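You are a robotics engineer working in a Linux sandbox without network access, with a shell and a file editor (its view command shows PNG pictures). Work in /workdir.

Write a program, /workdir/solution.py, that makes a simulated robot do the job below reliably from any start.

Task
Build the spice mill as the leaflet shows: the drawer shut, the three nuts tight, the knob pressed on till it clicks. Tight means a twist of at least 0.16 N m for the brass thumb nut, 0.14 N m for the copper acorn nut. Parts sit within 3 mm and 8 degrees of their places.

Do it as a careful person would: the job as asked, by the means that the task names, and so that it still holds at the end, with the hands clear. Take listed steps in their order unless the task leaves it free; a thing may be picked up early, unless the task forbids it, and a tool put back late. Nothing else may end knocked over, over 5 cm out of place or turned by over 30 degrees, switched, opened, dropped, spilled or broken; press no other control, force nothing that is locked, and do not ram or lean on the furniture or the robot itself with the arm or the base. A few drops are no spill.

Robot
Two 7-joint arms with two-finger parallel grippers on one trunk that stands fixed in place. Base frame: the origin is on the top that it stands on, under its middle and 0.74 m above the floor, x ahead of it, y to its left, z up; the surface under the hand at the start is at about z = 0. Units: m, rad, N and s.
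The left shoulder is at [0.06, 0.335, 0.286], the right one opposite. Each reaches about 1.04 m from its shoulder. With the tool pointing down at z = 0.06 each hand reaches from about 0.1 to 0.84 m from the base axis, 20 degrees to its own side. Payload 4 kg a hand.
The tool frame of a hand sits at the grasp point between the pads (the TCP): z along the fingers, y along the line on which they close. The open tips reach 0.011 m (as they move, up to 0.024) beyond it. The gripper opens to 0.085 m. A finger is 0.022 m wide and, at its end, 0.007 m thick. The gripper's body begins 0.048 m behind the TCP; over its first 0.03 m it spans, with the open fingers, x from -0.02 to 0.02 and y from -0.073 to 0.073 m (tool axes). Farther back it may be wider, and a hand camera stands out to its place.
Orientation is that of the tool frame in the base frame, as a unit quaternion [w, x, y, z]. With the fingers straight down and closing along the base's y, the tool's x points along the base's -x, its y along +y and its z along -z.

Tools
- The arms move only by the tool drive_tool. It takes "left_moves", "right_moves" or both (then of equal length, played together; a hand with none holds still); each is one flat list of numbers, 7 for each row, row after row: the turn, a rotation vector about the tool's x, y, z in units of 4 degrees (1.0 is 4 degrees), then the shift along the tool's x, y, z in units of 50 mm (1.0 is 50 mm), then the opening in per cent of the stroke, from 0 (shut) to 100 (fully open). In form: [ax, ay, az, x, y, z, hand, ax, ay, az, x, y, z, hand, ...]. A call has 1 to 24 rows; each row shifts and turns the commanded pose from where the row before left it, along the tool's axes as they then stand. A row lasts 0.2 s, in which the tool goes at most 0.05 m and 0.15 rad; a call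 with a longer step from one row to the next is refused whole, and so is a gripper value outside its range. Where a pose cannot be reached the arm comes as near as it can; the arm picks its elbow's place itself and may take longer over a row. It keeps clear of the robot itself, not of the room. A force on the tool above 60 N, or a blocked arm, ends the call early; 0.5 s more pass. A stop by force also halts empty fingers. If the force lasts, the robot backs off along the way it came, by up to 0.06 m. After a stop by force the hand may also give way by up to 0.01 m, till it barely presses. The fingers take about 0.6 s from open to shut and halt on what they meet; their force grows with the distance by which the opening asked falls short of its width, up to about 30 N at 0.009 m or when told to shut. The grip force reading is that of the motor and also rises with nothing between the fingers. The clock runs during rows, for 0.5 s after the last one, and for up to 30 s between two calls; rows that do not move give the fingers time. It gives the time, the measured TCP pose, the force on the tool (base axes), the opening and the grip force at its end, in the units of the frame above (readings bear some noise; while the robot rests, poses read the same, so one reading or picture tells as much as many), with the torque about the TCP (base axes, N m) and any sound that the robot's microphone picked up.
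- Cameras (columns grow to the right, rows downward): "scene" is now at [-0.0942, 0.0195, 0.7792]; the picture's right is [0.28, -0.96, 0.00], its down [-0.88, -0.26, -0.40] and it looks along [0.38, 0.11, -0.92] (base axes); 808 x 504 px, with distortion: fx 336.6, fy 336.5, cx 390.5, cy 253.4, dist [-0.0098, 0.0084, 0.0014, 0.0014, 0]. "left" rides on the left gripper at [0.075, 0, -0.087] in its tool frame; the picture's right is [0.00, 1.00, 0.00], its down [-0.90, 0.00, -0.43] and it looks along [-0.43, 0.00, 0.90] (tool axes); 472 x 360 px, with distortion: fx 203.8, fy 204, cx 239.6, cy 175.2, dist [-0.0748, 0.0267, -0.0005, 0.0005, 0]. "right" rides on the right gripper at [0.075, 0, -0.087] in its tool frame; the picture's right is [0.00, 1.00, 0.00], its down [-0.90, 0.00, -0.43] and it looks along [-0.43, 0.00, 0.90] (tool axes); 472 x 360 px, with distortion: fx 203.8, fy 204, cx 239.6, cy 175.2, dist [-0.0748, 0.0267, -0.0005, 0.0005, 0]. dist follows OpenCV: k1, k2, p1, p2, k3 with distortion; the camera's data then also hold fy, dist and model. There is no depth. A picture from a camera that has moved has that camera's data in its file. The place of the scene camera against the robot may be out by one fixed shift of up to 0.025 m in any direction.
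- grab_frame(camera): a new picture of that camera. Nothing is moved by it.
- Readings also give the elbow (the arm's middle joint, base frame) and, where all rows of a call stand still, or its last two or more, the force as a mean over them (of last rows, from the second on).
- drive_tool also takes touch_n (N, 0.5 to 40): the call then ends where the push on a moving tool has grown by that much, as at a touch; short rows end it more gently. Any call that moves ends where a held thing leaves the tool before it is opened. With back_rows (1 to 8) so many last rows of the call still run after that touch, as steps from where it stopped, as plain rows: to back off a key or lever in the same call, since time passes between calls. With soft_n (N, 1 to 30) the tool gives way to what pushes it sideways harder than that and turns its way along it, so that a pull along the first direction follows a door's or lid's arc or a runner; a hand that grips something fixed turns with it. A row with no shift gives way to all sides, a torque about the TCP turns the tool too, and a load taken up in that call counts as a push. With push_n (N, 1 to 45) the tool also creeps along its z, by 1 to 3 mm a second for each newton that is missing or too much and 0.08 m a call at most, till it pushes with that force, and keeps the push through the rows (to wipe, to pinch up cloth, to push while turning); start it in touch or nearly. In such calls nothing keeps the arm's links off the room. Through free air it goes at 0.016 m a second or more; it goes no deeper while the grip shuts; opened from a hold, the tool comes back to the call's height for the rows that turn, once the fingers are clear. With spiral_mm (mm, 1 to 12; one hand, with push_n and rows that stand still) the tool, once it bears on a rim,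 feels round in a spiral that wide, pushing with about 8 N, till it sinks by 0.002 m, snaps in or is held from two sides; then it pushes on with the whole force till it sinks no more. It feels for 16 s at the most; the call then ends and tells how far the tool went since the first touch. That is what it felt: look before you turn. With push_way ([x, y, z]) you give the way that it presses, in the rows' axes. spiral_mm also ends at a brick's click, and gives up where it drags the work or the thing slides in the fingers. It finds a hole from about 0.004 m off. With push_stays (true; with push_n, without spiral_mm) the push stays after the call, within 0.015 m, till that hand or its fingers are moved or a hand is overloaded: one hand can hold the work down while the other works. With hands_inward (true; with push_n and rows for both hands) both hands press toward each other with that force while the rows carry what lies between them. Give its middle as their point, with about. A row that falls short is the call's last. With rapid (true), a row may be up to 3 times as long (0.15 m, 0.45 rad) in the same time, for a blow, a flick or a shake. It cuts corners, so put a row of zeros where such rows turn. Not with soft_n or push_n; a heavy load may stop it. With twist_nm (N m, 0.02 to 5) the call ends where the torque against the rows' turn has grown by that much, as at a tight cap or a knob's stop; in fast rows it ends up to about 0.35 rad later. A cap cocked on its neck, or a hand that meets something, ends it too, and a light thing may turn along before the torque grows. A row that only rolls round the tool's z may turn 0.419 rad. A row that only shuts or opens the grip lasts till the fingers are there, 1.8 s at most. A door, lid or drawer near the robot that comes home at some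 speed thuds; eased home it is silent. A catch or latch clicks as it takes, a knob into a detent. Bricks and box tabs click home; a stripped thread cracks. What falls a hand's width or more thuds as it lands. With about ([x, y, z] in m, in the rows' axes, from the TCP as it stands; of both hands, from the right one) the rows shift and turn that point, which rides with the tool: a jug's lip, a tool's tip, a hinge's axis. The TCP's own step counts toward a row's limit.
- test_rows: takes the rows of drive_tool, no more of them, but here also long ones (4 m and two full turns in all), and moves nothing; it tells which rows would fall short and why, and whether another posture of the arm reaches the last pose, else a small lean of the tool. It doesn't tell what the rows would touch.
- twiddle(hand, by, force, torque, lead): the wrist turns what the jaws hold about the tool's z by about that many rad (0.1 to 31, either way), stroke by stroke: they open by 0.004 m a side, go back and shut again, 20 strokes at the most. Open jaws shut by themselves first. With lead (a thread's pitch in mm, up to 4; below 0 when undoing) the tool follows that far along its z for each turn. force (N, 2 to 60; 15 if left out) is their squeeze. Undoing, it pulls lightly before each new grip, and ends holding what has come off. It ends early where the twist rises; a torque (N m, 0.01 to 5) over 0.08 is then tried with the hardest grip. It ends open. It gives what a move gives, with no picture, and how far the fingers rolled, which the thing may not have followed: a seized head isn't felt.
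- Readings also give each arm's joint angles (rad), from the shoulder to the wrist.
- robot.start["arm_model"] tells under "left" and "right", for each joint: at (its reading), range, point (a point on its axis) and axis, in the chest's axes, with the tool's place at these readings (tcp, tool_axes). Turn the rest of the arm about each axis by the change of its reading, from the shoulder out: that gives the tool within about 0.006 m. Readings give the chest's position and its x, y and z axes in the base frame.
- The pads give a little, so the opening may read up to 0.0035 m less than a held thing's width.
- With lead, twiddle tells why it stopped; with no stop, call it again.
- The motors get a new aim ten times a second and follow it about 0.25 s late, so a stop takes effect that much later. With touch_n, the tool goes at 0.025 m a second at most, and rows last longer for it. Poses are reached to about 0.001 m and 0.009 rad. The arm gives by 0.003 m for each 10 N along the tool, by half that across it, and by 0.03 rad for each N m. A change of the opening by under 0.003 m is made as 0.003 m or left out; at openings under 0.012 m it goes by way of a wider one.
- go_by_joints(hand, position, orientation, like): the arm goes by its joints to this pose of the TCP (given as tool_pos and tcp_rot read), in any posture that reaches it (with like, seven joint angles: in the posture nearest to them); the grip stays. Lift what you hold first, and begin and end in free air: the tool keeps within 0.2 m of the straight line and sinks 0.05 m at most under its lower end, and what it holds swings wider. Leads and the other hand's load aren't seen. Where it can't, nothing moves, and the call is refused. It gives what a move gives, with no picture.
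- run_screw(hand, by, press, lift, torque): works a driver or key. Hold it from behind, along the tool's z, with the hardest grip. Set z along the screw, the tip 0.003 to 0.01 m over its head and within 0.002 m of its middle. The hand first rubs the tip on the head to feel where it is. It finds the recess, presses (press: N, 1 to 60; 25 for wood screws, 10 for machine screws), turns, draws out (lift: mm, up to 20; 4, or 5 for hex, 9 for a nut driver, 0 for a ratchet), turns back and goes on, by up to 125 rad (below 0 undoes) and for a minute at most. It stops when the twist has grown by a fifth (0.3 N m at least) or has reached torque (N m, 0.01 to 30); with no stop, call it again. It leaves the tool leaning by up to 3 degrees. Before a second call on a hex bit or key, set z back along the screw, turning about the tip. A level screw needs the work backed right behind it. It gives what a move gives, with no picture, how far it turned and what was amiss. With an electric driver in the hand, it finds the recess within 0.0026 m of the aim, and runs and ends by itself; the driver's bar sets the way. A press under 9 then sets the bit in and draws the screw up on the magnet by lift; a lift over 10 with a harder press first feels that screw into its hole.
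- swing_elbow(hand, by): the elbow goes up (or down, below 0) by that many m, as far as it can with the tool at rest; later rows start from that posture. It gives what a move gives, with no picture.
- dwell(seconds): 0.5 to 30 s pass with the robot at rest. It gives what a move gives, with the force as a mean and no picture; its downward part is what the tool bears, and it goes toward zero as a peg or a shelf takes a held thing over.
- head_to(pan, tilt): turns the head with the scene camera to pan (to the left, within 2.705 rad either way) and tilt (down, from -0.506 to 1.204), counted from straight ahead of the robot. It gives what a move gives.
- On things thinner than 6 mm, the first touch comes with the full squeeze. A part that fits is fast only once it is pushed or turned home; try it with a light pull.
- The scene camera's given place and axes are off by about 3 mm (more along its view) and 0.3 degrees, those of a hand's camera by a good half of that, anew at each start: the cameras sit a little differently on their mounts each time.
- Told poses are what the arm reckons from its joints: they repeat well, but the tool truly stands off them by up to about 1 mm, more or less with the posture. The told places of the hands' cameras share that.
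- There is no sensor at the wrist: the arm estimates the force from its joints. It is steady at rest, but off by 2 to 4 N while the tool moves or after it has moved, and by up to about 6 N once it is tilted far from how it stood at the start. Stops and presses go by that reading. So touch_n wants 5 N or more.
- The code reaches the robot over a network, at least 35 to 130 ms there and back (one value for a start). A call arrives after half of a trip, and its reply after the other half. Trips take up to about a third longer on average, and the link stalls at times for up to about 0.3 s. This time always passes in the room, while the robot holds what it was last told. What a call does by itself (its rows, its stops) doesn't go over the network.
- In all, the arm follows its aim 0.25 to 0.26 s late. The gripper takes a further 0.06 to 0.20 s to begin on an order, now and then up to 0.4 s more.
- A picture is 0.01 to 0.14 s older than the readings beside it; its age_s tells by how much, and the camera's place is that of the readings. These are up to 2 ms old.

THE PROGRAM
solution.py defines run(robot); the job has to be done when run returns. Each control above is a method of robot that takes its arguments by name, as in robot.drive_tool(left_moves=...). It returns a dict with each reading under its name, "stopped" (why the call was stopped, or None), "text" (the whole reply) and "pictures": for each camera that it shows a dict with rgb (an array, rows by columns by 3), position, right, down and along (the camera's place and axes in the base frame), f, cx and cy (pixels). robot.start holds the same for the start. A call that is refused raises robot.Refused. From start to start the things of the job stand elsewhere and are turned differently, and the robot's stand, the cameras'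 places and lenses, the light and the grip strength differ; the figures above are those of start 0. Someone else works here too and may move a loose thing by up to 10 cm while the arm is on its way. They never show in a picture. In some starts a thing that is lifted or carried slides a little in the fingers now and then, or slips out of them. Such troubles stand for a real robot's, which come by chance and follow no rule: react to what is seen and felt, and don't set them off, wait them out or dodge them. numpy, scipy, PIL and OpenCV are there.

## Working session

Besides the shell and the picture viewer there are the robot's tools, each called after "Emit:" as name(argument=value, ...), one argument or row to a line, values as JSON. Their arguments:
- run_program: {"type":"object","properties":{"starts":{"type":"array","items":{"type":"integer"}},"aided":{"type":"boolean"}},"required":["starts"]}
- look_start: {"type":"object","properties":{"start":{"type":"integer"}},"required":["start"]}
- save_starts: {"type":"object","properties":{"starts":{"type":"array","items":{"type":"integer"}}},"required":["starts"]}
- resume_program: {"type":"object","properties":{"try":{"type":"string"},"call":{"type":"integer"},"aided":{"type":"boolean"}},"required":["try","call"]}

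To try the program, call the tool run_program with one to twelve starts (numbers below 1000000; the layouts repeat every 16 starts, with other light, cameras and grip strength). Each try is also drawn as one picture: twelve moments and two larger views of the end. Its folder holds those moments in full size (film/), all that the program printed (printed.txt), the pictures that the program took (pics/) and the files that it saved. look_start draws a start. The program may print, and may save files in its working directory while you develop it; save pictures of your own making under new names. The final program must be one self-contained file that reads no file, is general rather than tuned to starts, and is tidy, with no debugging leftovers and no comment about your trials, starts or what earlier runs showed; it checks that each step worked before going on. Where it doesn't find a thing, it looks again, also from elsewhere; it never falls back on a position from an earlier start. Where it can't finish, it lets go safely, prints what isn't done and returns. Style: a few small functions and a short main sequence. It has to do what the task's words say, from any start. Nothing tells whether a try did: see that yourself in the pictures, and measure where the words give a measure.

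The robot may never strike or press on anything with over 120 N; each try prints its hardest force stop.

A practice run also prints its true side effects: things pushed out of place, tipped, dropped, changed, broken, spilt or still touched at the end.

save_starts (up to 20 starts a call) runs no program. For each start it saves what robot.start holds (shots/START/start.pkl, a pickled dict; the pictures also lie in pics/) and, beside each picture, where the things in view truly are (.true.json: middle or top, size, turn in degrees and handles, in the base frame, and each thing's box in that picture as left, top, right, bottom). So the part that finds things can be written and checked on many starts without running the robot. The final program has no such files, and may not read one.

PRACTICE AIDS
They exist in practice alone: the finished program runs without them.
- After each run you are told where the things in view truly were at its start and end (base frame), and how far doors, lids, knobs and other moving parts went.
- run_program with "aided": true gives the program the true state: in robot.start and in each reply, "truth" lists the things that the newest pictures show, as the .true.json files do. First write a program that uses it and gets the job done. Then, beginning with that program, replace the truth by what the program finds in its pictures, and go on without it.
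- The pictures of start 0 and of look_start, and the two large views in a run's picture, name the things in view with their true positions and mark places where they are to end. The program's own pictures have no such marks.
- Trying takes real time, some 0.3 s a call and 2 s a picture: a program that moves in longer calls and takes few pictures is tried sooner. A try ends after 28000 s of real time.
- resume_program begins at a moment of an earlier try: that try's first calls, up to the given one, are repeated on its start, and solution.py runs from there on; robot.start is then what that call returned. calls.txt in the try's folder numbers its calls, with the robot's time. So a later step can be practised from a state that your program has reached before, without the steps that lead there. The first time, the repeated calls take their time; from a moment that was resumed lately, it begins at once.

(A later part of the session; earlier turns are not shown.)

View /workdir/runs/002_start1/pics/000_scene.png

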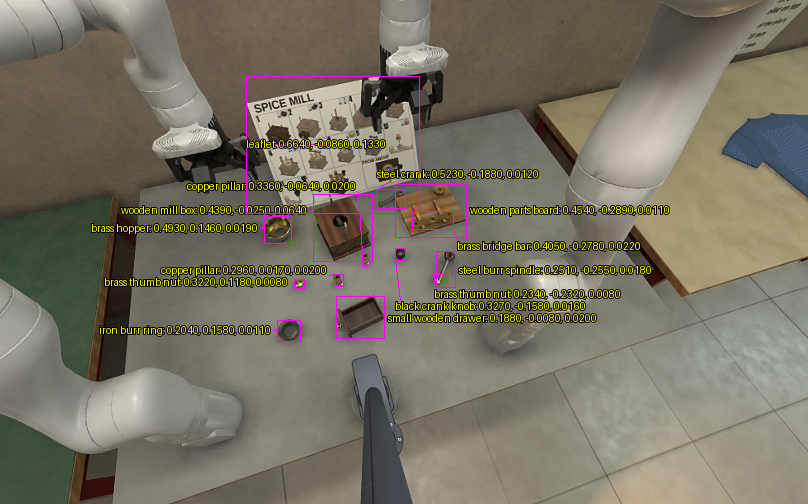

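```bash
cd /workdir; cat > tab.py <<'E'
import json,pickle,glob
from collections import defaultdict
D=defaultdict(list)
for s in range(16):
    seen={}
    for c in ['scene','left','right']:
        for t in json.load(open(f'shots/{s}/pics/000_{c}.true.json'))['things']:
            seen[(t['name'],tuple(t['centre']))]=(t,c) if (t['name'],tuple(t['centre'])) not in seen else seen[(t['name'],tuple(t['centre']))]
    for (n,_),(t,c) in seen.items(): D[n].append((s,t,c))
    d=pickle.load(open(f'shots/{s}/start.pkl','rb'))
    print(s,d['left_tool_pos'],d['right_tool_pos'],d['head pan, tilt'],d['chest position'],d['pictures']['scene']['position'],d['pictures']['scene']['f'],d['pictures']['left']['f'],d['pictures']['left']['rgb'].shape,d['pictures']['scene']['rgb'].shape)
for n,l in D.items():
    print(n)
    for s,t,c in l: print('  ',s,t['centre'],t['size'],t['yaw'],t['tilt'],t['foot_top_z'],c if c!='scene' else '',{k:v for k,v in t.items() if k not in('name','centre','size','yaw','tilt','foot_top_z','box')} or '')
E
python3 tab.py; python3 -c "
import cv2,scipy,numpy,PIL;print(cv2.__version__,scipy.__version__,numpy.__version__)
import importlib
for m in ['torch','sklearn','matplotlib','mujoco','numba','skimage']:
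    try: importlib.import_module(m);print(m,'yes')
    except Exception as e: print(m,'no')
"; which gcc g++ cc
```

```text
0 [0.4427, 0.5405, 0.3448] [0.376, 0.0177, 0.3066] [0.288, 1.162] [-0.0, 0.0, 0.2859] [-0.0942  0.0195  0.7792] 336.6 203.8 (360, 472, 3) (504, 808, 3)
1 [0.4281, 0.1689, 0.2998] [0.4231, -0.1814, 0.3636] [-0.284, 1.066] [0.0001, -0.0001, 0.2857] [-0.0856 -0.0217  0.7862] 329.2 203.8 (360, 472, 3) (504, 808, 3)
2 [0.4659, 0.2803, 0.3269] [0.4463, -0.1111, 0.3199] [0.288, 0.991] [-0.0, 0.0, 0.2857] [-0.0796  0.0239  0.7922] 431.4 203.8 (360, 472, 3) (504, 808, 3)
3 [0.4349, 0.1494, 0.3297] [0.4992, -0.2158, 0.3012] [0.173, 1.175] [0.0, -0.0, 0.2858] [-0.0936  0.0116  0.7783] 331.4 203.8 (360, 472, 3) (504, 808, 3)
4 [0.4281, 0.1681, 0.3362] [0.4966, -0.2207, 0.3027] [0.138, 1.084] [-0.0001, 0.0, 0.2859] [-0.0848  0.0104  0.7848] 398.3 203.8 (360, 472, 3) (504, 808, 3)
5 [0.4518, 0.3022, 0.3557] [0.3628, -0.0997, 0.3513] [0.082, 1.131] [0.0, 0.0, 0.2859] [-0.0887  0.0059  0.7814] 409.4 203.8 (360, 472, 3) (504, 808, 3)
6 [0.439, 0.1367, 0.2854] [0.4657, -0.2806, 0.3415] [0.178, 1.084] [-0.0, 0.0001, 0.2857] [-0.0852  0.0134  0.7849] 405.0 203.8 (360, 472, 3) (504, 808, 3)
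7 [0.4284, 0.4153, 0.3238] [0.3735, -0.0423, 0.3037] [0.354, 1.054] [-0.0, -0.0001, 0.2857] [-0.0864  0.0272  0.7871] 359.0 203.8 (360, 472, 3) (504, 808, 3)
8 [0.3981, 0.4844, 0.3133] [0.3699, 0.0677, 0.3067] [0.588, 1.072] [-0.0, -0.0001, 0.2857] [-0.096   0.0427  0.7858] 355.8 203.8 (360, 472, 3) (504, 808, 3)
9 [0.4458, 0.1119, 0.2912] [0.4968, -0.2211, 0.2994] [-0.178, 1.056] [0.0001, 0.0001, 0.2858] [-0.0829 -0.0139  0.787 ] 315.5 203.8 (360, 472, 3) (504, 808, 3)
10 [0.5374, 0.0837, 0.3289] [0.4563, -0.295, 0.275] [-0.316, 1.073] [-0.0002, 0.0, 0.2858] [-0.0869 -0.0238  0.7858] 329.4 203.8 (360, 472, 3) (504, 808, 3)
11 [0.4241, 0.1781, 0.2771] [0.423, -0.1795, 0.2815] [-0.302, 0.929] [0.0001, 0.0003, 0.2857] [-0.075  -0.0264  0.7978] 312.4 203.8 (360, 472, 3) (504, 808, 3)
12 [0.4194, 0.3462, 0.372] [0.3738, -0.043, 0.3073] [0.113, 1.059] [0.0002, 0.0, 0.2857] [-0.0824  0.0088  0.7867] 361.6 203.8 (360, 472, 3) (504, 808, 3)
13 [0.4824, 0.2506, 0.2997] [0.4793, -0.2571, 0.3398] [-0.024, 1.124] [-0.0, 0.0001, 0.2857] [-0.0877 -0.0017  0.7819] 430.7 203.8 (360, 472, 3) (504, 808, 3)
14 [0.4309, 0.1581, 0.3011] [0.4766, -0.2629, 0.346] [0.202, 1.131] [0.0, -0.0001, 0.2859] [-0.0899  0.0144  0.7815] 345.0 203.8 (360, 472, 3) (504, 808, 3)
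15 [0.4277, 0.1676, 0.3509] [0.4313, -0.1607, 0.3613] [0.014, 0.988] [-0.0001, 0.0, 0.2857] [-0.0757  0.0012  0.7926] 331.4 203.8 (360, 472, 3) (504, 808, 3)
wooden mill box
   0 [0.382, 0.169, 0.064] [0.132, 0.113, 0.127] 175.0 0 [0.0, 0.127]  
   1 [0.439, -0.025, 0.064] [0.132, 0.113, 0.127] 11.0 0 [0.0, 0.127]  
   2 [0.446, 0.103, 0.064] [0.132, 0.113, 0.127] -94.0 0 [0.0, 0.127]  
   3 [0.433, 0.034, 0.064] [0.132, 0.113, 0.127] -177.0 0 [0.0, 0.127]  
   4 [0.213, -0.017, 0.064] [0.132, 0.113, 0.127] -168.0 0 [0.0, 0.127]  
   5 [0.413, 0.093, 0.064] [0.132, 0.113, 0.127] -151.0 0 [0.0, 0.127]  
   6 [0.279, -0.032, 0.064] [0.132, 0.113, 0.127] -66.0 0 [0.0, 0.127]  
   7 [0.298, 0.217, 0.064] [0.132, 0.113, 0.127] -22.0 0 [0.0, 0.127]  
   8 [0.193, 0.281, 0.064] [0.132, 0.113, 0.127] -172.0 0 [0.0, 0.127]  
   9 [0.391, -0.123, 0.064] [0.132, 0.113, 0.127] 33.0 0 [0.0, 0.127]  
   10 [0.328, -0.093, 0.064] [0.132, 0.113, 0.127] -175.0 0 [0.0, 0.127]  
   11 [0.487, -0.007, 0.064] [0.132, 0.113, 0.127] 171.0 0 [0.0, 0.127]  
   12 [0.419, 0.24, 0.064] [0.132, 0.113, 0.127] -1.0 0 [0.0, 0.127]  
   13 [0.447, 0.107, 0.064] [0.132, 0.113, 0.127] -90.0 0 [0.0, 0.127]  
   14 [0.298, -0.014, 0.064] [0.132, 0.113, 0.127] -104.0 0 [0.0, 0.127]  
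   15 [0.618, -0.014, 0.064] [0.132, 0.113, 0.127] -174.0 0 [0.0, 0.127]  
small wooden drawer
   0 [0.221, 0.357, 0.02] [0.068, 0.112, 0.039] 176.0 0 [0.0, 0.039]  
   1 [0.188, -0.008, 0.02] [0.068, 0.112, 0.039] -169.0 0 [0.0, 0.039]  
   2 [0.386, 0.381, 0.02] [0.068, 0.112, 0.039] 112.0 0 [0.0, 0.039]  
   3 [0.261, 0.149, 0.02] [0.068, 0.112, 0.039] -154.0 0 [0.0, 0.039]  
   4 [0.371, 0.27, 0.02] [0.068, 0.112, 0.039] -76.0 0 [0.0, 0.039]  
   5 [0.454, 0.39, 0.02] [0.068, 0.112, 0.039] -103.0 0 [0.0, 0.039]  
   6 [0.325, 0.198, 0.02] [0.068, 0.112, 0.039] 150.0 0 [0.0, 0.039]  
   7 [0.339, 0.361, 0.02] [0.068, 0.112, 0.039] 79.0 0 [0.0, 0.039]  
   8 [0.253, 0.461, 0.02] [0.068, 0.112, 0.039] 135.0 0 [0.0, 0.039]  
   9 [0.163, -0.07, 0.02] [0.068, 0.112, 0.039] 30.0 0 [0.0, 0.039]  
   10 [0.146, -0.105, 0.02] [0.068, 0.112, 0.039] -94.0 0 [0.0, 0.039]  
   11 [0.269, -0.108, 0.02] [0.068, 0.112, 0.039] 162.0 0 [0.0, 0.039]  
   12 [0.186, 0.292, 0.02] [0.068, 0.112, 0.039] -102.0 0 [0.0, 0.039]  
   13 [0.289, 0.063, 0.02] [0.068, 0.112, 0.039] -124.0 0 [0.0, 0.039]  
   14 [0.144, -0.06, 0.02] [0.068, 0.112, 0.039] -116.0 0 [0.0, 0.039]  
   15 [0.725, 0.139, 0.02] [0.068, 0.112, 0.039] -87.0 0 [0.0, 0.039]  
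steel burr spindle
   0 [0.068, -0.123, 0.01] [0.03, 0.03, 0.112] 100.0 97 [-0.013, 0.033]  
   1 [0.251, -0.255, 0.018] [0.03, 0.03, 0.112] -72.0 86 [-0.001, 0.038]  
   2 [0.169, 0.135, 0.01] [0.03, 0.03, 0.112] 23.0 97 [-0.012, 0.032]  
   3 [0.198, -0.02, 0.01] [0.03, 0.03, 0.112] 43.0 97 [-0.012, 0.032]  
   4 [0.297, 0.019, 0.047] [0.03, 0.03, 0.112] -127.0 39 [-0.01, 0.103]  
   5 [0.459, -0.185, 0.01] [0.03, 0.03, 0.112] -94.0 97 [-0.012, 0.031]  
   6 [0.352, -0.124, 0.013] [0.03, 0.03, 0.112] -175.0 92 [-0.007, 0.033]  
   7 [0.4, 0.148, 0.01] [0.03, 0.03, 0.112] -89.0 97 [-0.013, 0.033]  
   8 [0.218, 0.141, 0.01] [0.03, 0.03, 0.112] 34.0 97 [-0.014, 0.033]  
   9 [0.538, -0.366, 0.014] [0.03, 0.03, 0.112] -23.0 92 [-0.009, 0.036]  
   10 [0.505, -0.503, 0.01] [0.03, 0.03, 0.112] -141.0 97 [-0.014, 0.033]  
   11 [0.653, -0.07, 0.01] [0.03, 0.03, 0.112] 94.0 97 [-0.013, 0.032]  
   12 [0.436, 0.129, 0.01] [0.03, 0.03, 0.112] -24.0 97 [-0.013, 0.032]  
   13 [0.299, -0.251, 0.013] [0.03, 0.03, 0.112] 138.0 92 [-0.006, 0.033]  
   14 [0.374, -0.014, 0.049] [0.03, 0.03, 0.112] -171.0 31 [-0.01, 0.108]  
   15 [0.197, -0.087, 0.01] [0.03, 0.03, 0.112] 47.0 97 [-0.014, 0.034]  
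iron burr ring
   0 [0.35, 0.447, 0.011] [0.048, 0.048, 0.022] -83.0 0 [0.0, 0.022]  
   1 [0.204, 0.158, 0.011] [0.048, 0.048, 0.022] -70.0 0 [0.0, 0.022]  
   2 [0.199, 0.265, 0.011] [0.048, 0.048, 0.022] -99.0 0 [0.0, 0.022]  
   3 [0.226, 0.022, 0.011] [0.048, 0.048, 0.022] 74.0 0 [0.0, 0.022]  
   4 [0.167, 0.311, 0.011] [0.048, 0.048, 0.022] 100.0 0 [0.0, 0.022]  
   5 [0.524, 0.296, 0.011] [0.048, 0.048, 0.022] 171.0 0 [0.0, 0.022]  
   6 [0.141, 0.144, 0.011] [0.048, 0.048, 0.022] -145.0 0 [0.0, 0.022]  
   7 [0.527, 0.256, 0.011] [0.048, 0.048, 0.022] -120.0 0 [0.0, 0.022]  
   8 [0.403, 0.481, 0.011] [0.048, 0.048, 0.022] -63.0 0 [0.0, 0.022]  
   9 [0.17, 0.079, 0.011] [0.048, 0.048, 0.022] 129.0 0 [0.0, 0.022]  
   10 [0.369, 0.202, 0.011] [0.048, 0.048, 0.022] -170.0 0 [0.0, 0.022]  
   11 [0.157, 0.086, 0.011] [0.048, 0.048, 0.022] -26.0 0 [0.0, 0.022]  
   12 [0.412, 0.43, 0.011] [0.048, 0.048, 0.022] 156.0 0 [0.0, 0.022]  
   13 [0.326, 0.212, 0.011] [0.048, 0.048, 0.022] 83.0 0 [0.0, 0.022]  
   14 [0.358, 0.344, 0.011] [0.048, 0.048, 0.022] 30.0 0 [0.0, 0.022]  
   15 [0.691, 0.271, 0.011] [0.048, 0.048, 0.022] 65.0 0 [0.0, 0.022]  
brass hopper
   0 [0.245, 0.482, 0.019] [0.071, 0.071, 0.037] 17.0 0 [0.0, 0.037]  
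   1 [0.493, 0.146, 0.019] [0.071, 0.071, 0.037] 122.0 0 [0.0, 0.037]  
   2 [0.22, 0.441, 0.019] [0.071, 0.071, 0.037] -170.0 0 [0.0, 0.037]  
   3 [0.24, 0.328, 0.019] [0.071, 0.071, 0.037] -145.0 0 [0.0, 0.037]  
   4 [0.394, 0.437, 0.019] [0.071, 0.071, 0.037] -4.0 0 [0.0, 0.037]  
   5 [0.304, 0.268, 0.019] [0.071, 0.071, 0.037] 123.0 0 [0.0, 0.037]  
   6 [0.435, 0.395, 0.019] [0.071, 0.071, 0.037] 148.0 0 [0.0, 0.037]  
   7 [0.214, 0.548, 0.019] [0.071, 0.071, 0.037] -96.0 0 [0.0, 0.037]  
   8 [0.212, 0.668, 0.019] [0.071, 0.071, 0.037] -60.0 0 [0.0, 0.037]  
   9 [0.401, 0.188, 0.019] [0.071, 0.071, 0.037] -80.0 0 [0.0, 0.037]  
   10 [0.383, 0.062, 0.019] [0.071, 0.071, 0.037] -126.0 0 [0.0, 0.037]  
   11 [0.39, 0.222, 0.019] [0.071, 0.071, 0.037] 1.0 0 [0.0, 0.037]  
   12 [0.551, 0.521, 0.019] [0.071, 0.071, 0.037] 165.0 0 [0.0, 0.037]  
   13 [0.446, 0.251, 0.019] [0.071, 0.071, 0.037] 24.0 0 [0.0, 0.037]  
   14 [0.14, 0.125, 0.019] [0.071, 0.071, 0.037] -82.0 0 [0.0, 0.037]  
   15 [0.836, 0.198, 0.019] [0.071, 0.071, 0.037] -69.0 0 [0.0, 0.037]  
brass bridge bar
   0 [0.295, 0.012, 0.022] [0.12, 0.02, 0.008] -101.0 0 [0.018, 0.026]  
   1 [0.405, -0.278, 0.022] [0.12, 0.02, 0.008] -87.0 0 [0.018, 0.026]  
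   2 [0.319, -0.087, 0.022] [0.12, 0.02, 0.008] -95.0 0 [0.018, 0.026]  
   3 [0.4, -0.144, 0.022] [0.12, 0.02, 0.008] -82.0 0 [0.018, 0.026]  
   4 [0.36, -0.202, 0.022] [0.12, 0.02, 0.008] -92.0 0 [0.018, 0.026]  
   5 [0.35, -0.093, 0.022] [0.12, 0.02, 0.008] -100.0 0 [0.018, 0.026]  
   6 [0.413, -0.098, 0.022] [0.12, 0.02, 0.008] -78.0 0 [0.018, 0.026]  
   7 [0.385, -0.005, 0.022] [0.12, 0.02, 0.008] -97.0 0 [0.018, 0.026]  
   8 [0.337, 0.041, 0.022] [0.12, 0.02, 0.008] -84.0 0 [0.018, 0.026]  
   9 [0.416, -0.288, 0.022] [0.12, 0.02, 0.008] -75.0 0 [0.018, 0.026]  
   10 [0.386, -0.338, 0.022] [0.12, 0.02, 0.008] -82.0 0 [0.018, 0.026]  
   11 [0.63, 0.188, 0.022] [0.12, 0.02, 0.008] -11.0 0 [0.018, 0.026]  
   12 [0.359, -0.071, 0.022] [0.12, 0.02, 0.008] -60.0 0 [0.018, 0.026]  
   13 [0.343, -0.166, 0.022] [0.12, 0.02, 0.008] -86.0 0 [0.018, 0.026]  
   14 [0.178, -0.264, 0.022] [0.12, 0.02, 0.008] -100.0 0 [0.018, 0.026]  
   15 [0.315, -0.003, 0.022] [0.12, 0.02, 0.008] -168.0 0 [0.018, 0.026]  
copper pillar
   0 [0.183, 0.258, 0.02] [0.016, 0.016, 0.041] -112.0 0 [0.0, 0.041]  
   0 [0.402, 0.309, 0.02] [0.016, 0.016, 0.041] -139.0 0 [0.0, 0.041]  
   1 [0.296, 0.017, 0.02] [0.016, 0.016, 0.041] 94.0 0 [0.0, 0.041]  
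   1 [0.336, -0.064, 0.02] [0.016, 0.016, 0.041] -116.0 0 [0.0, 0.041]  
   2 [0.232, 0.194, 0.02] [0.016, 0.016, 0.041] 163.0 0 [0.0, 0.041]  
   2 [0.192, 0.136, 0.02] [0.016, 0.016, 0.041] 149.0 0 [0.0, 0.041]  
   3 [0.368, 0.323, 0.02] [0.016, 0.016, 0.041] 118.0 0 [0.0, 0.041]  
   3 [0.452, 0.279, 0.02] [0.016, 0.016, 0.041] -104.0 0 [0.0, 0.041]  
   4 [0.474, 0.183, 0.02] [0.016, 0.016, 0.041] -101.0 0 [0.0, 0.041]  
   4 [0.247, 0.117, 0.02] [0.016, 0.016, 0.041] 68.0 0 [0.0, 0.041]  
   5 [0.303, 0.153, 0.02] [0.016, 0.016, 0.041] -127.0 0 [0.0, 0.041]  
   5 [0.202, 0.162, 0.02] [0.016, 0.016, 0.041] -102.0 0 [0.0, 0.041]  
   6 [0.305, 0.306, 0.02] [0.016, 0.016, 0.041] -56.0 0 [0.0, 0.041]  
   6 [0.406, 0.053, 0.02] [0.016, 0.016, 0.041] 98.0 0 [0.0, 0.041]  
   7 [0.494, 0.194, 0.02] [0.016, 0.016, 0.041] 51.0 0 [0.0, 0.041]  
   7 [0.53, 0.349, 0.02] [0.016, 0.016, 0.041] 179.0 0 [0.0, 0.041]  
   8 [0.359, 0.566, 0.02] [0.016, 0.016, 0.041] -166.0 0 [0.0, 0.041]  
   8 [0.422, 0.235, 0.02] [0.016, 0.016, 0.041] -144.0 0 [0.0, 0.041]  
   9 [0.216, 0.296, 0.02] [0.016, 0.016, 0.041] 161.0 0 [0.0, 0.041]  
   9 [0.523, -0.148, 0.02] [0.016, 0.016, 0.041] 104.0 0 [0.0, 0.041]  
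   10 [0.464, -0.055, 0.02] [0.016, 0.016, 0.041] -176.0 0 [0.0, 0.041]  
   10 [0.202, 0.095, 0.02] [0.016, 0.016, 0.041] -53.0 0 [0.0, 0.041]  
   11 [0.411, 0.139, 0.02] [0.016, 0.016, 0.041] 99.0 0 [0.0, 0.041]  
   11 [0.25, 0.16, 0.02] [0.016, 0.016, 0.041] 76.0 0 [0.0, 0.041]  
   12 [0.362, 0.331, 0.02] [0.016, 0.016, 0.041] -140.0 0 [0.0, 0.041]  
   12 [0.219, 0.509, 0.02] [0.016, 0.016, 0.041] -62.0 0 [0.0, 0.041]  
   13 [0.321, -0.026, 0.02] [0.016, 0.016, 0.041] -156.0 0 [0.0, 0.041]  
   13 [0.167, 0.102, 0.02] [0.016, 0.016, 0.041] 84.0 0 [0.0, 0.041]  
   14 [0.373, 0.144, 0.02] [0.016, 0.016, 0.041] 150.0 0 [0.0, 0.041]  
   14 [0.32, -0.135, 0.02] [0.016, 0.016, 0.041] 106.0 0 [0.0, 0.041]  
   15 [0.719, -0.001, 0.02] [0.016, 0.016, 0.041] 89.0 0 [0.0, 0.041]  
   15 [0.514, -0.103, 0.02] [0.016, 0.016, 0.041] -135.0 0 [0.0, 0.041]  
steel crank
   0 [0.218, -0.18, 0.012] [0.09, 0.018, 0.024] -147.0 0 [0.0, 0.024]  
   1 [0.523, -0.188, 0.012] [0.09, 0.018, 0.024] 109.0 0 [0.0, 0.024]  
   2 [0.351, -0.24, 0.012] [0.09, 0.018, 0.024] 55.0 0 [0.0, 0.024]  
   3 [0.414, 0.13, 0.012] [0.09, 0.018, 0.024] -168.0 0 [0.0, 0.024]  
   4 [0.489, -0.01, 0.012] [0.09, 0.018, 0.024] 41.0 0 [0.0, 0.024]  
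   5 [0.264, -0.113, 0.012] [0.09, 0.018, 0.024] 13.0 0 [0.0, 0.024]  
   6 [0.45, 0.125, 0.012] [0.09, 0.018, 0.024] -112.0 0 [0.0, 0.024]  
   7 [0.292, 0.057, 0.012] [0.09, 0.018, 0.024] -160.0 0 [0.0, 0.024]  
   8 [0.247, 0.165, 0.012] [0.09, 0.018, 0.024] 142.0 0 [0.0, 0.024]  
   9 [0.446, -0.497, 0.012] [0.09, 0.018, 0.024] 34.0 0 [0.0, 0.024]  
   10 [0.487, -0.119, 0.012] [0.09, 0.018, 0.024] 160.0 0 [0.0, 0.024]  
   11 [0.342, 0.117, 0.012] [0.09, 0.018, 0.024] 152.0 0 [0.0, 0.024]  
   12 [0.249, -0.004, 0.012] [0.09, 0.018, 0.024] 116.0 0 [0.0, 0.024]  
   13 [0.563, -0.242, 0.012] [0.09, 0.018, 0.024] 13.0 0 [0.0, 0.024]  
   14 [0.239, -0.143, 0.012] [0.09, 0.018, 0.024] -75.0 0 [0.0, 0.024]  
   15 [0.415, 0.098, 0.012] [0.09, 0.018, 0.024] 99.0 0 [0.0, 0.024]  
brass thumb nut
   0 [0.072, 0.231, 0.008] [0.023, 0.023, 0.015] 101.0 0 [0.0, 0.015]  
   0 [0.21, -0.035, 0.008] [0.023, 0.023, 0.015] -53.0 0 [0.0, 0.015]  
   1 [0.322, 0.118, 0.008] [0.023, 0.023, 0.015] 54.0 0 [0.0, 0.015]  
   1 [0.234, -0.232, 0.008] [0.023, 0.023, 0.015] 16.0 0 [0.0, 0.015]  
   2 [0.274, -0.005, 0.008] [0.023, 0.023, 0.015] -79.0 0 [0.0, 0.015]  
   2 [0.146, -0.164, 0.008] [0.023, 0.023, 0.015] -64.0 0 [0.0, 0.015]  
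   3 [0.267, -0.33, 0.008] [0.023, 0.023, 0.015] -175.0 0 [0.0, 0.015]  
   3 [0.216, -0.231, 0.008] [0.023, 0.023, 0.015] -13.0 0 [0.0, 0.015]  
   4 [0.263, -0.289, 0.008] [0.023, 0.023, 0.015] 109.0 0 [0.0, 0.015]  
   4 [0.348, 0.139, 0.008] [0.023, 0.023, 0.015] -51.0 0 [0.0, 0.015]  
   5 [0.288, 0.083, 0.008] [0.023, 0.023, 0.015] -122.0 0 [0.0, 0.015]  
   5 [0.17, 0.104, 0.008] [0.023, 0.023, 0.015] -87.0 0 [0.0, 0.015]  
   6 [0.661, -0.287, 0.008] [0.023, 0.023, 0.015] 36.0 0 [0.0, 0.015]  
   6 [0.332, 0.104, 0.008] [0.023, 0.023, 0.015] -165.0 0 [0.0, 0.015]  
   7 [0.459, 0.253, 0.008] [0.023, 0.023, 0.015] 124.0 0 [0.0, 0.015]  
   7 [0.221, -0.106, 0.008] [0.023, 0.023, 0.015] 164.0 0 [0.0, 0.015]  
   8 [0.34, 0.268, 0.008] [0.023, 0.023, 0.015] 174.0 0 [0.0, 0.015]  
   8 [0.388, 0.306, 0.008] [0.023, 0.023, 0.015] 133.0 0 [0.0, 0.015]  
   9 [0.398, 0.031, 0.008] [0.023, 0.023, 0.015] 68.0 0 [0.0, 0.015]  
   9 [0.253, -0.039, 0.008] [0.023, 0.023, 0.015] 74.0 0 [0.0, 0.015]  
   10 [0.287, -0.208, 0.008] [0.023, 0.023, 0.015] -37.0 0 [0.0, 0.015]  
   11 [0.911, 0.041, 0.008] [0.023, 0.023, 0.015] 92.0 0 [0.0, 0.015]  
   11 [0.759, -0.097, 0.008] [0.023, 0.023, 0.015] 60.0 0 [0.0, 0.015]  
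   12 [0.379, -0.305, 0.008] [0.023, 0.023, 0.015] 81.0 0 [0.0, 0.015]  
   12 [0.368, 0.107, 0.008] [0.023, 0.023, 0.015] 51.0 0 [0.0, 0.015]  
   13 [0.499, -0.185, 0.008] [0.023, 0.023, 0.015] -96.0 0 [0.0, 0.015]  
   13 [0.127, 0.036, 0.008] [0.023, 0.023, 0.015] -5.0 0 [0.0, 0.015]  
   14 [0.406, -0.352, 0.008] [0.023, 0.023, 0.015] -137.0 0 [0.0, 0.015]  
   14 [0.281, 0.092, 0.008] [0.023, 0.023, 0.015] -153.0 0 [0.0, 0.015]  
   15 [0.466, -0.084, 0.008] [0.023, 0.023, 0.015] -41.0 0 [0.0, 0.015]  
   15 [0.619, 0.111, 0.008] [0.023, 0.023, 0.015] 106.0 0 [0.0, 0.015]  
copper acorn nut
   0 [0.265, 0.182, 0.012] [0.021, 0.021, 0.024] 17.0 0 [0.0, 0.024]  
   2 [0.188, -0.057, 0.012] [0.021, 0.021, 0.024] -136.0 0 [0.0, 0.024]  
   3 [0.463, -0.366, 0.012] [0.021, 0.021, 0.024] -33.0 0 [0.0, 0.024]  
   4 [0.384, 0.024, 0.012] [0.021, 0.021, 0.024] -102.0 0 [0.0, 0.024]  
   5 [0.248, -0.267, 0.012] [0.021, 0.021, 0.024] 148.0 0 [0.0, 0.024]  
   6 [0.471, -0.263, 0.012] [0.021, 0.021, 0.024] 27.0 0 [0.0, 0.024]  
   7 [0.272, -0.112, 0.012] [0.021, 0.021, 0.024] -85.0 0 [0.0, 0.024]  
   8 [0.187, 0.012, 0.012] [0.021, 0.021, 0.024] -75.0 0 [0.0, 0.024]  
   9 [0.304, -0.249, 0.012] [0.021, 0.021, 0.024] -165.0 0 [0.0, 0.024]  
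   10 [0.474, -0.203, 0.012] [0.021, 0.021, 0.024] 60.0 0 [0.0, 0.024]  
   11 [0.659, 0.09, 0.012] [0.021, 0.021, 0.024] 104.0 0 [0.0, 0.024]  
   12 [0.213, -0.146, 0.012] [0.021, 0.021, 0.024] 21.0 0 [0.0, 0.024]  
   13 [0.181, -0.148, 0.012] [0.021, 0.021, 0.024] -49.0 0 [0.0, 0.024]  
   14 [0.309, -0.408, 0.012] [0.021, 0.021, 0.024] 167.0 0 [0.0, 0.024]  
   15 [0.474, 0.045, 0.012] [0.021, 0.021, 0.024] -144.0 0 [0.0, 0.024]  
black crank knob
   0 [0.179, 0.202, 0.016] [0.029, 0.029, 0.031] -153.0 0 [0.0, 0.031]  
   1 [0.327, -0.158, 0.016] [0.029, 0.029, 0.031] 106.0 0 [0.0, 0.031]  
   2 [0.231, -0.233, 0.016] [0.029, 0.029, 0.031] -148.0 0 [0.0, 0.031]  
   3 [0.117, -0.25, 0.016] [0.029, 0.029, 0.031] 83.0 0 [0.0, 0.031]  
   4 [0.189, -0.21, 0.016] [0.029, 0.029, 0.031] -10.0 0 [0.0, 0.031]  
   5 [0.573, -0.171, 0.016] [0.029, 0.029, 0.031] -55.0 0 [0.0, 0.031]  
   6 [0.2, -0.259, 0.016] [0.029, 0.029, 0.031] 118.0 0 [0.0, 0.031]  
   7 [0.423, -0.152, 0.016] [0.029, 0.029, 0.031] 98.0 0 [0.0, 0.031]  
   8 [0.083, 0.181, 0.016] [0.029, 0.029, 0.031] -41.0 0 [0.0, 0.031]  
   9 [0.635, -0.357, 0.016] [0.029, 0.029, 0.031] 89.0 0 [0.0, 0.031]  
   10 [0.222, -0.295, 0.016] [0.029, 0.029, 0.031] 36.0 0 [0.0, 0.031]  
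   11 [0.678, -0.005, 0.016] [0.029, 0.029, 0.031] -163.0 0 [0.0, 0.031]  
   12 [0.317, -0.227, 0.016] [0.029, 0.029, 0.031] -63.0 0 [0.0, 0.031]  
   13 [0.2, -0.207, 0.016] [0.029, 0.029, 0.031] 120.0 0 [0.0, 0.031]  
   14 [0.503, -0.324, 0.016] [0.029, 0.029, 0.031] -18.0 0 [0.0, 0.031]  
   15 [0.329, -0.227, 0.016] [0.029, 0.029, 0.031] -102.0 0 [0.0, 0.031]  
wooden parts board
   0 [0.34, -0.01, 0.011] [0.17, 0.14, 0.022] -101.0 0 [0.0, 0.022]  
   1 [0.454, -0.289, 0.011] [0.17, 0.14, 0.022] -87.0 0 [0.0, 0.022]  
   2 [0.366, -0.104, 0.011] [0.17, 0.14, 0.022] -95.0 0 [0.0, 0.022]  
   3 [0.449, -0.149, 0.011] [0.17, 0.14, 0.022] -82.0 0 [0.0, 0.022]  
   4 [0.408, -0.216, 0.011] [0.17, 0.14, 0.022] -92.0 0 [0.0, 0.022]  
   5 [0.395, -0.114, 0.011] [0.17, 0.14, 0.022] -100.0 0 [0.0, 0.022]  
   6 [0.463, -0.101, 0.011] [0.17, 0.14, 0.022] -78.0 0 [0.0, 0.022]  
   7 [0.432, -0.023, 0.011] [0.17, 0.14, 0.022] -97.0 0 [0.0, 0.022]  
   8 [0.386, 0.034, 0.011] [0.17, 0.14, 0.022] -84.0 0 [0.0, 0.022]  
   9 [0.466, -0.288, 0.011] [0.17, 0.14, 0.022] -75.0 0 [0.0, 0.022]  
   10 [0.436, -0.343, 0.011] [0.17, 0.14, 0.022] -81.0 0 [0.0, 0.022]  
   11 [0.651, 0.233, 0.011] [0.17, 0.14, 0.022] -11.0 0 [0.0, 0.022]  
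   12 [0.407, -0.057, 0.011] [0.17, 0.14, 0.022] -60.0 0 [0.0, 0.022]  
   13 [0.392, -0.176, 0.011] [0.17, 0.14, 0.022] -87.0 0 [0.0, 0.022]  
   14 [0.223, -0.285, 0.011] [0.17, 0.14, 0.022] -100.0 0 [0.0, 0.022]  
   15 [0.313, -0.052, 0.011] [0.17, 0.14, 0.022] -168.0 0 [0.0, 0.022]  
leaflet
   0 [0.607, 0.212, 0.133] [0.42, 0.193, 0.265] -89.0 0 [0.0, 0.265]  
   1 [0.664, -0.086, 0.133] [0.42, 0.193, 0.265] -88.0 0 [0.0, 0.265]  
   2 [0.627, 0.101, 0.133] [0.42, 0.193, 0.265] -95.0 0 [0.0, 0.265]  
   3 [0.623, 0.029, 0.133] [0.42, 0.193, 0.265] -79.0 0 [0.0, 0.265]  
   4 [0.662, 0.064, 0.133] [0.42, 0.193, 0.265] -97.0 0 [0.0, 0.265]  
   5 [0.654, 0.139, 0.133] [0.42, 0.193, 0.265] -100.0 0 [0.0, 0.265]  
   6 [0.615, 0.143, 0.133] [0.42, 0.193, 0.265] -81.0 0 [0.0, 0.265]  
   7 [0.672, 0.146, 0.133] [0.42, 0.193, 0.265] -95.0 0 [0.0, 0.265]  
   8 [0.589, 0.33, 0.133] [0.42, 0.193, 0.265] -82.0 0 [0.0, 0.265]  
   9 [0.663, -0.013, 0.133] [0.42, 0.193, 0.265] -76.0 0 [0.0, 0.265]  
   10 [0.65, -0.042, 0.133] [0.42, 0.193, 0.265] -88.0 0 [0.0, 0.265]  
   11 [0.38, 0.4, 0.133] [0.42, 0.193, 0.265] 10.0 0 [0.0, 0.265]  
   12 [0.66, 0.093, 0.133] [0.42, 0.193, 0.265] -91.0 0 [0.0, 0.265]  
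   13 [0.632, 0.013, 0.133] [0.42, 0.193, 0.265] -87.0 0 [0.0, 0.265]  
   14 [0.605, -0.08, 0.133] [0.42, 0.193, 0.265] -101.0 0 [0.0, 0.265]  
   15 [0.596, -0.28, 0.133] [0.42, 0.193, 0.265] -173.0 0 [0.0, 0.265]  
4.12.0 1.16.1 2.3.5
torch no
sklearn no
matplotlib no
mujoco yes
numba no
skimage nowhich: no gcc in (/usr/local/sbin:/usr/local/bin:/usr/sbin:/usr/bin:/sbin:/bin)
which: no g++ in (/usr/local/sbin:/usr/local/bin:/usr/sbin:/usr/bin:/sbin:/bin)
which: no cc in (/usr/local/sbin:/usr/local/bin:/usr/sbin:/usr/bin:/sbin:/bin)
```

```bash
cd /workdir; mkdir -p v; python3 -c "
import cv2
im=cv2.imread('shots/0/pics/000_scene.png')[10:380,230:530]
cv2.imwrite('v/a.png',cv2.resize(im,None,fx=4,fy=4,interpolation=cv2.INTER_CUBIC))
"
```

```text
(no output)
```

View /workdir/v/a.png

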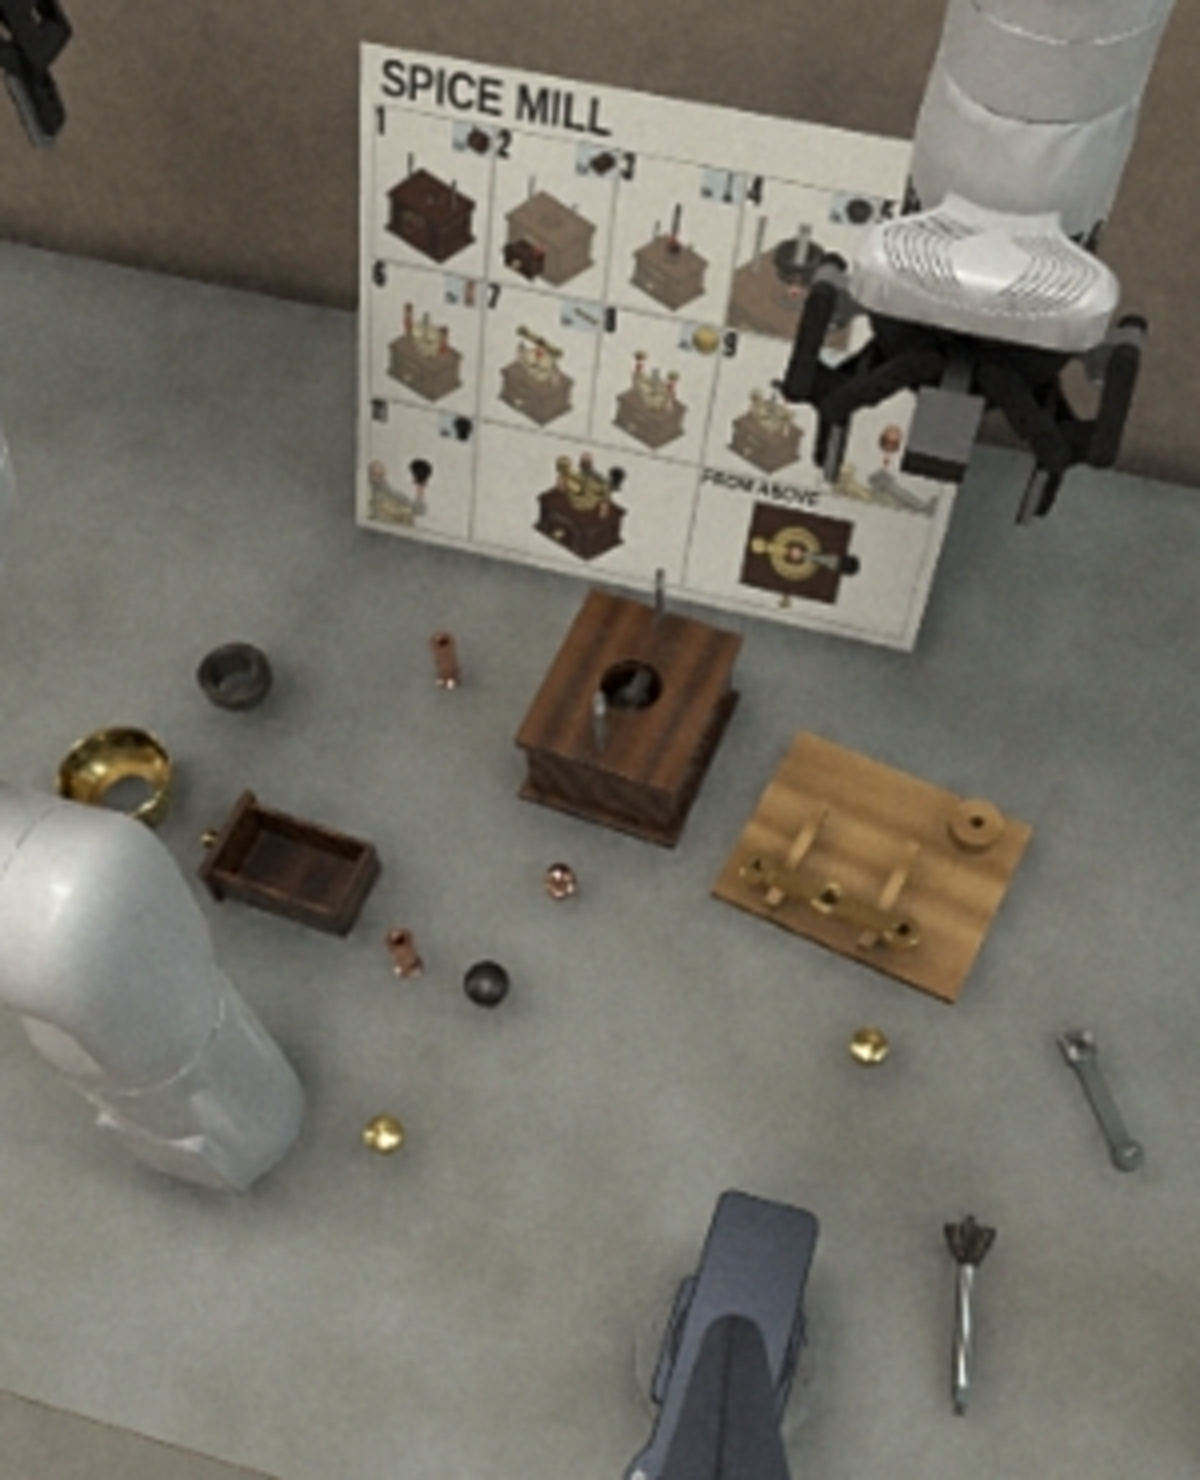

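```bash
cd /workdir; python3 -c "
import cv2,numpy as np
for k in range(4):
    ims=[cv2.imread(f'shots/{s}/pics/000_scene.png') for s in range(4*k,4*k+4)]
    cv2.imwrite(f'v/m{k}.png',np.vstack([np.hstack(ims[:2]),np.hstack(ims[2:])]))
"
```

```text
(no output)
```

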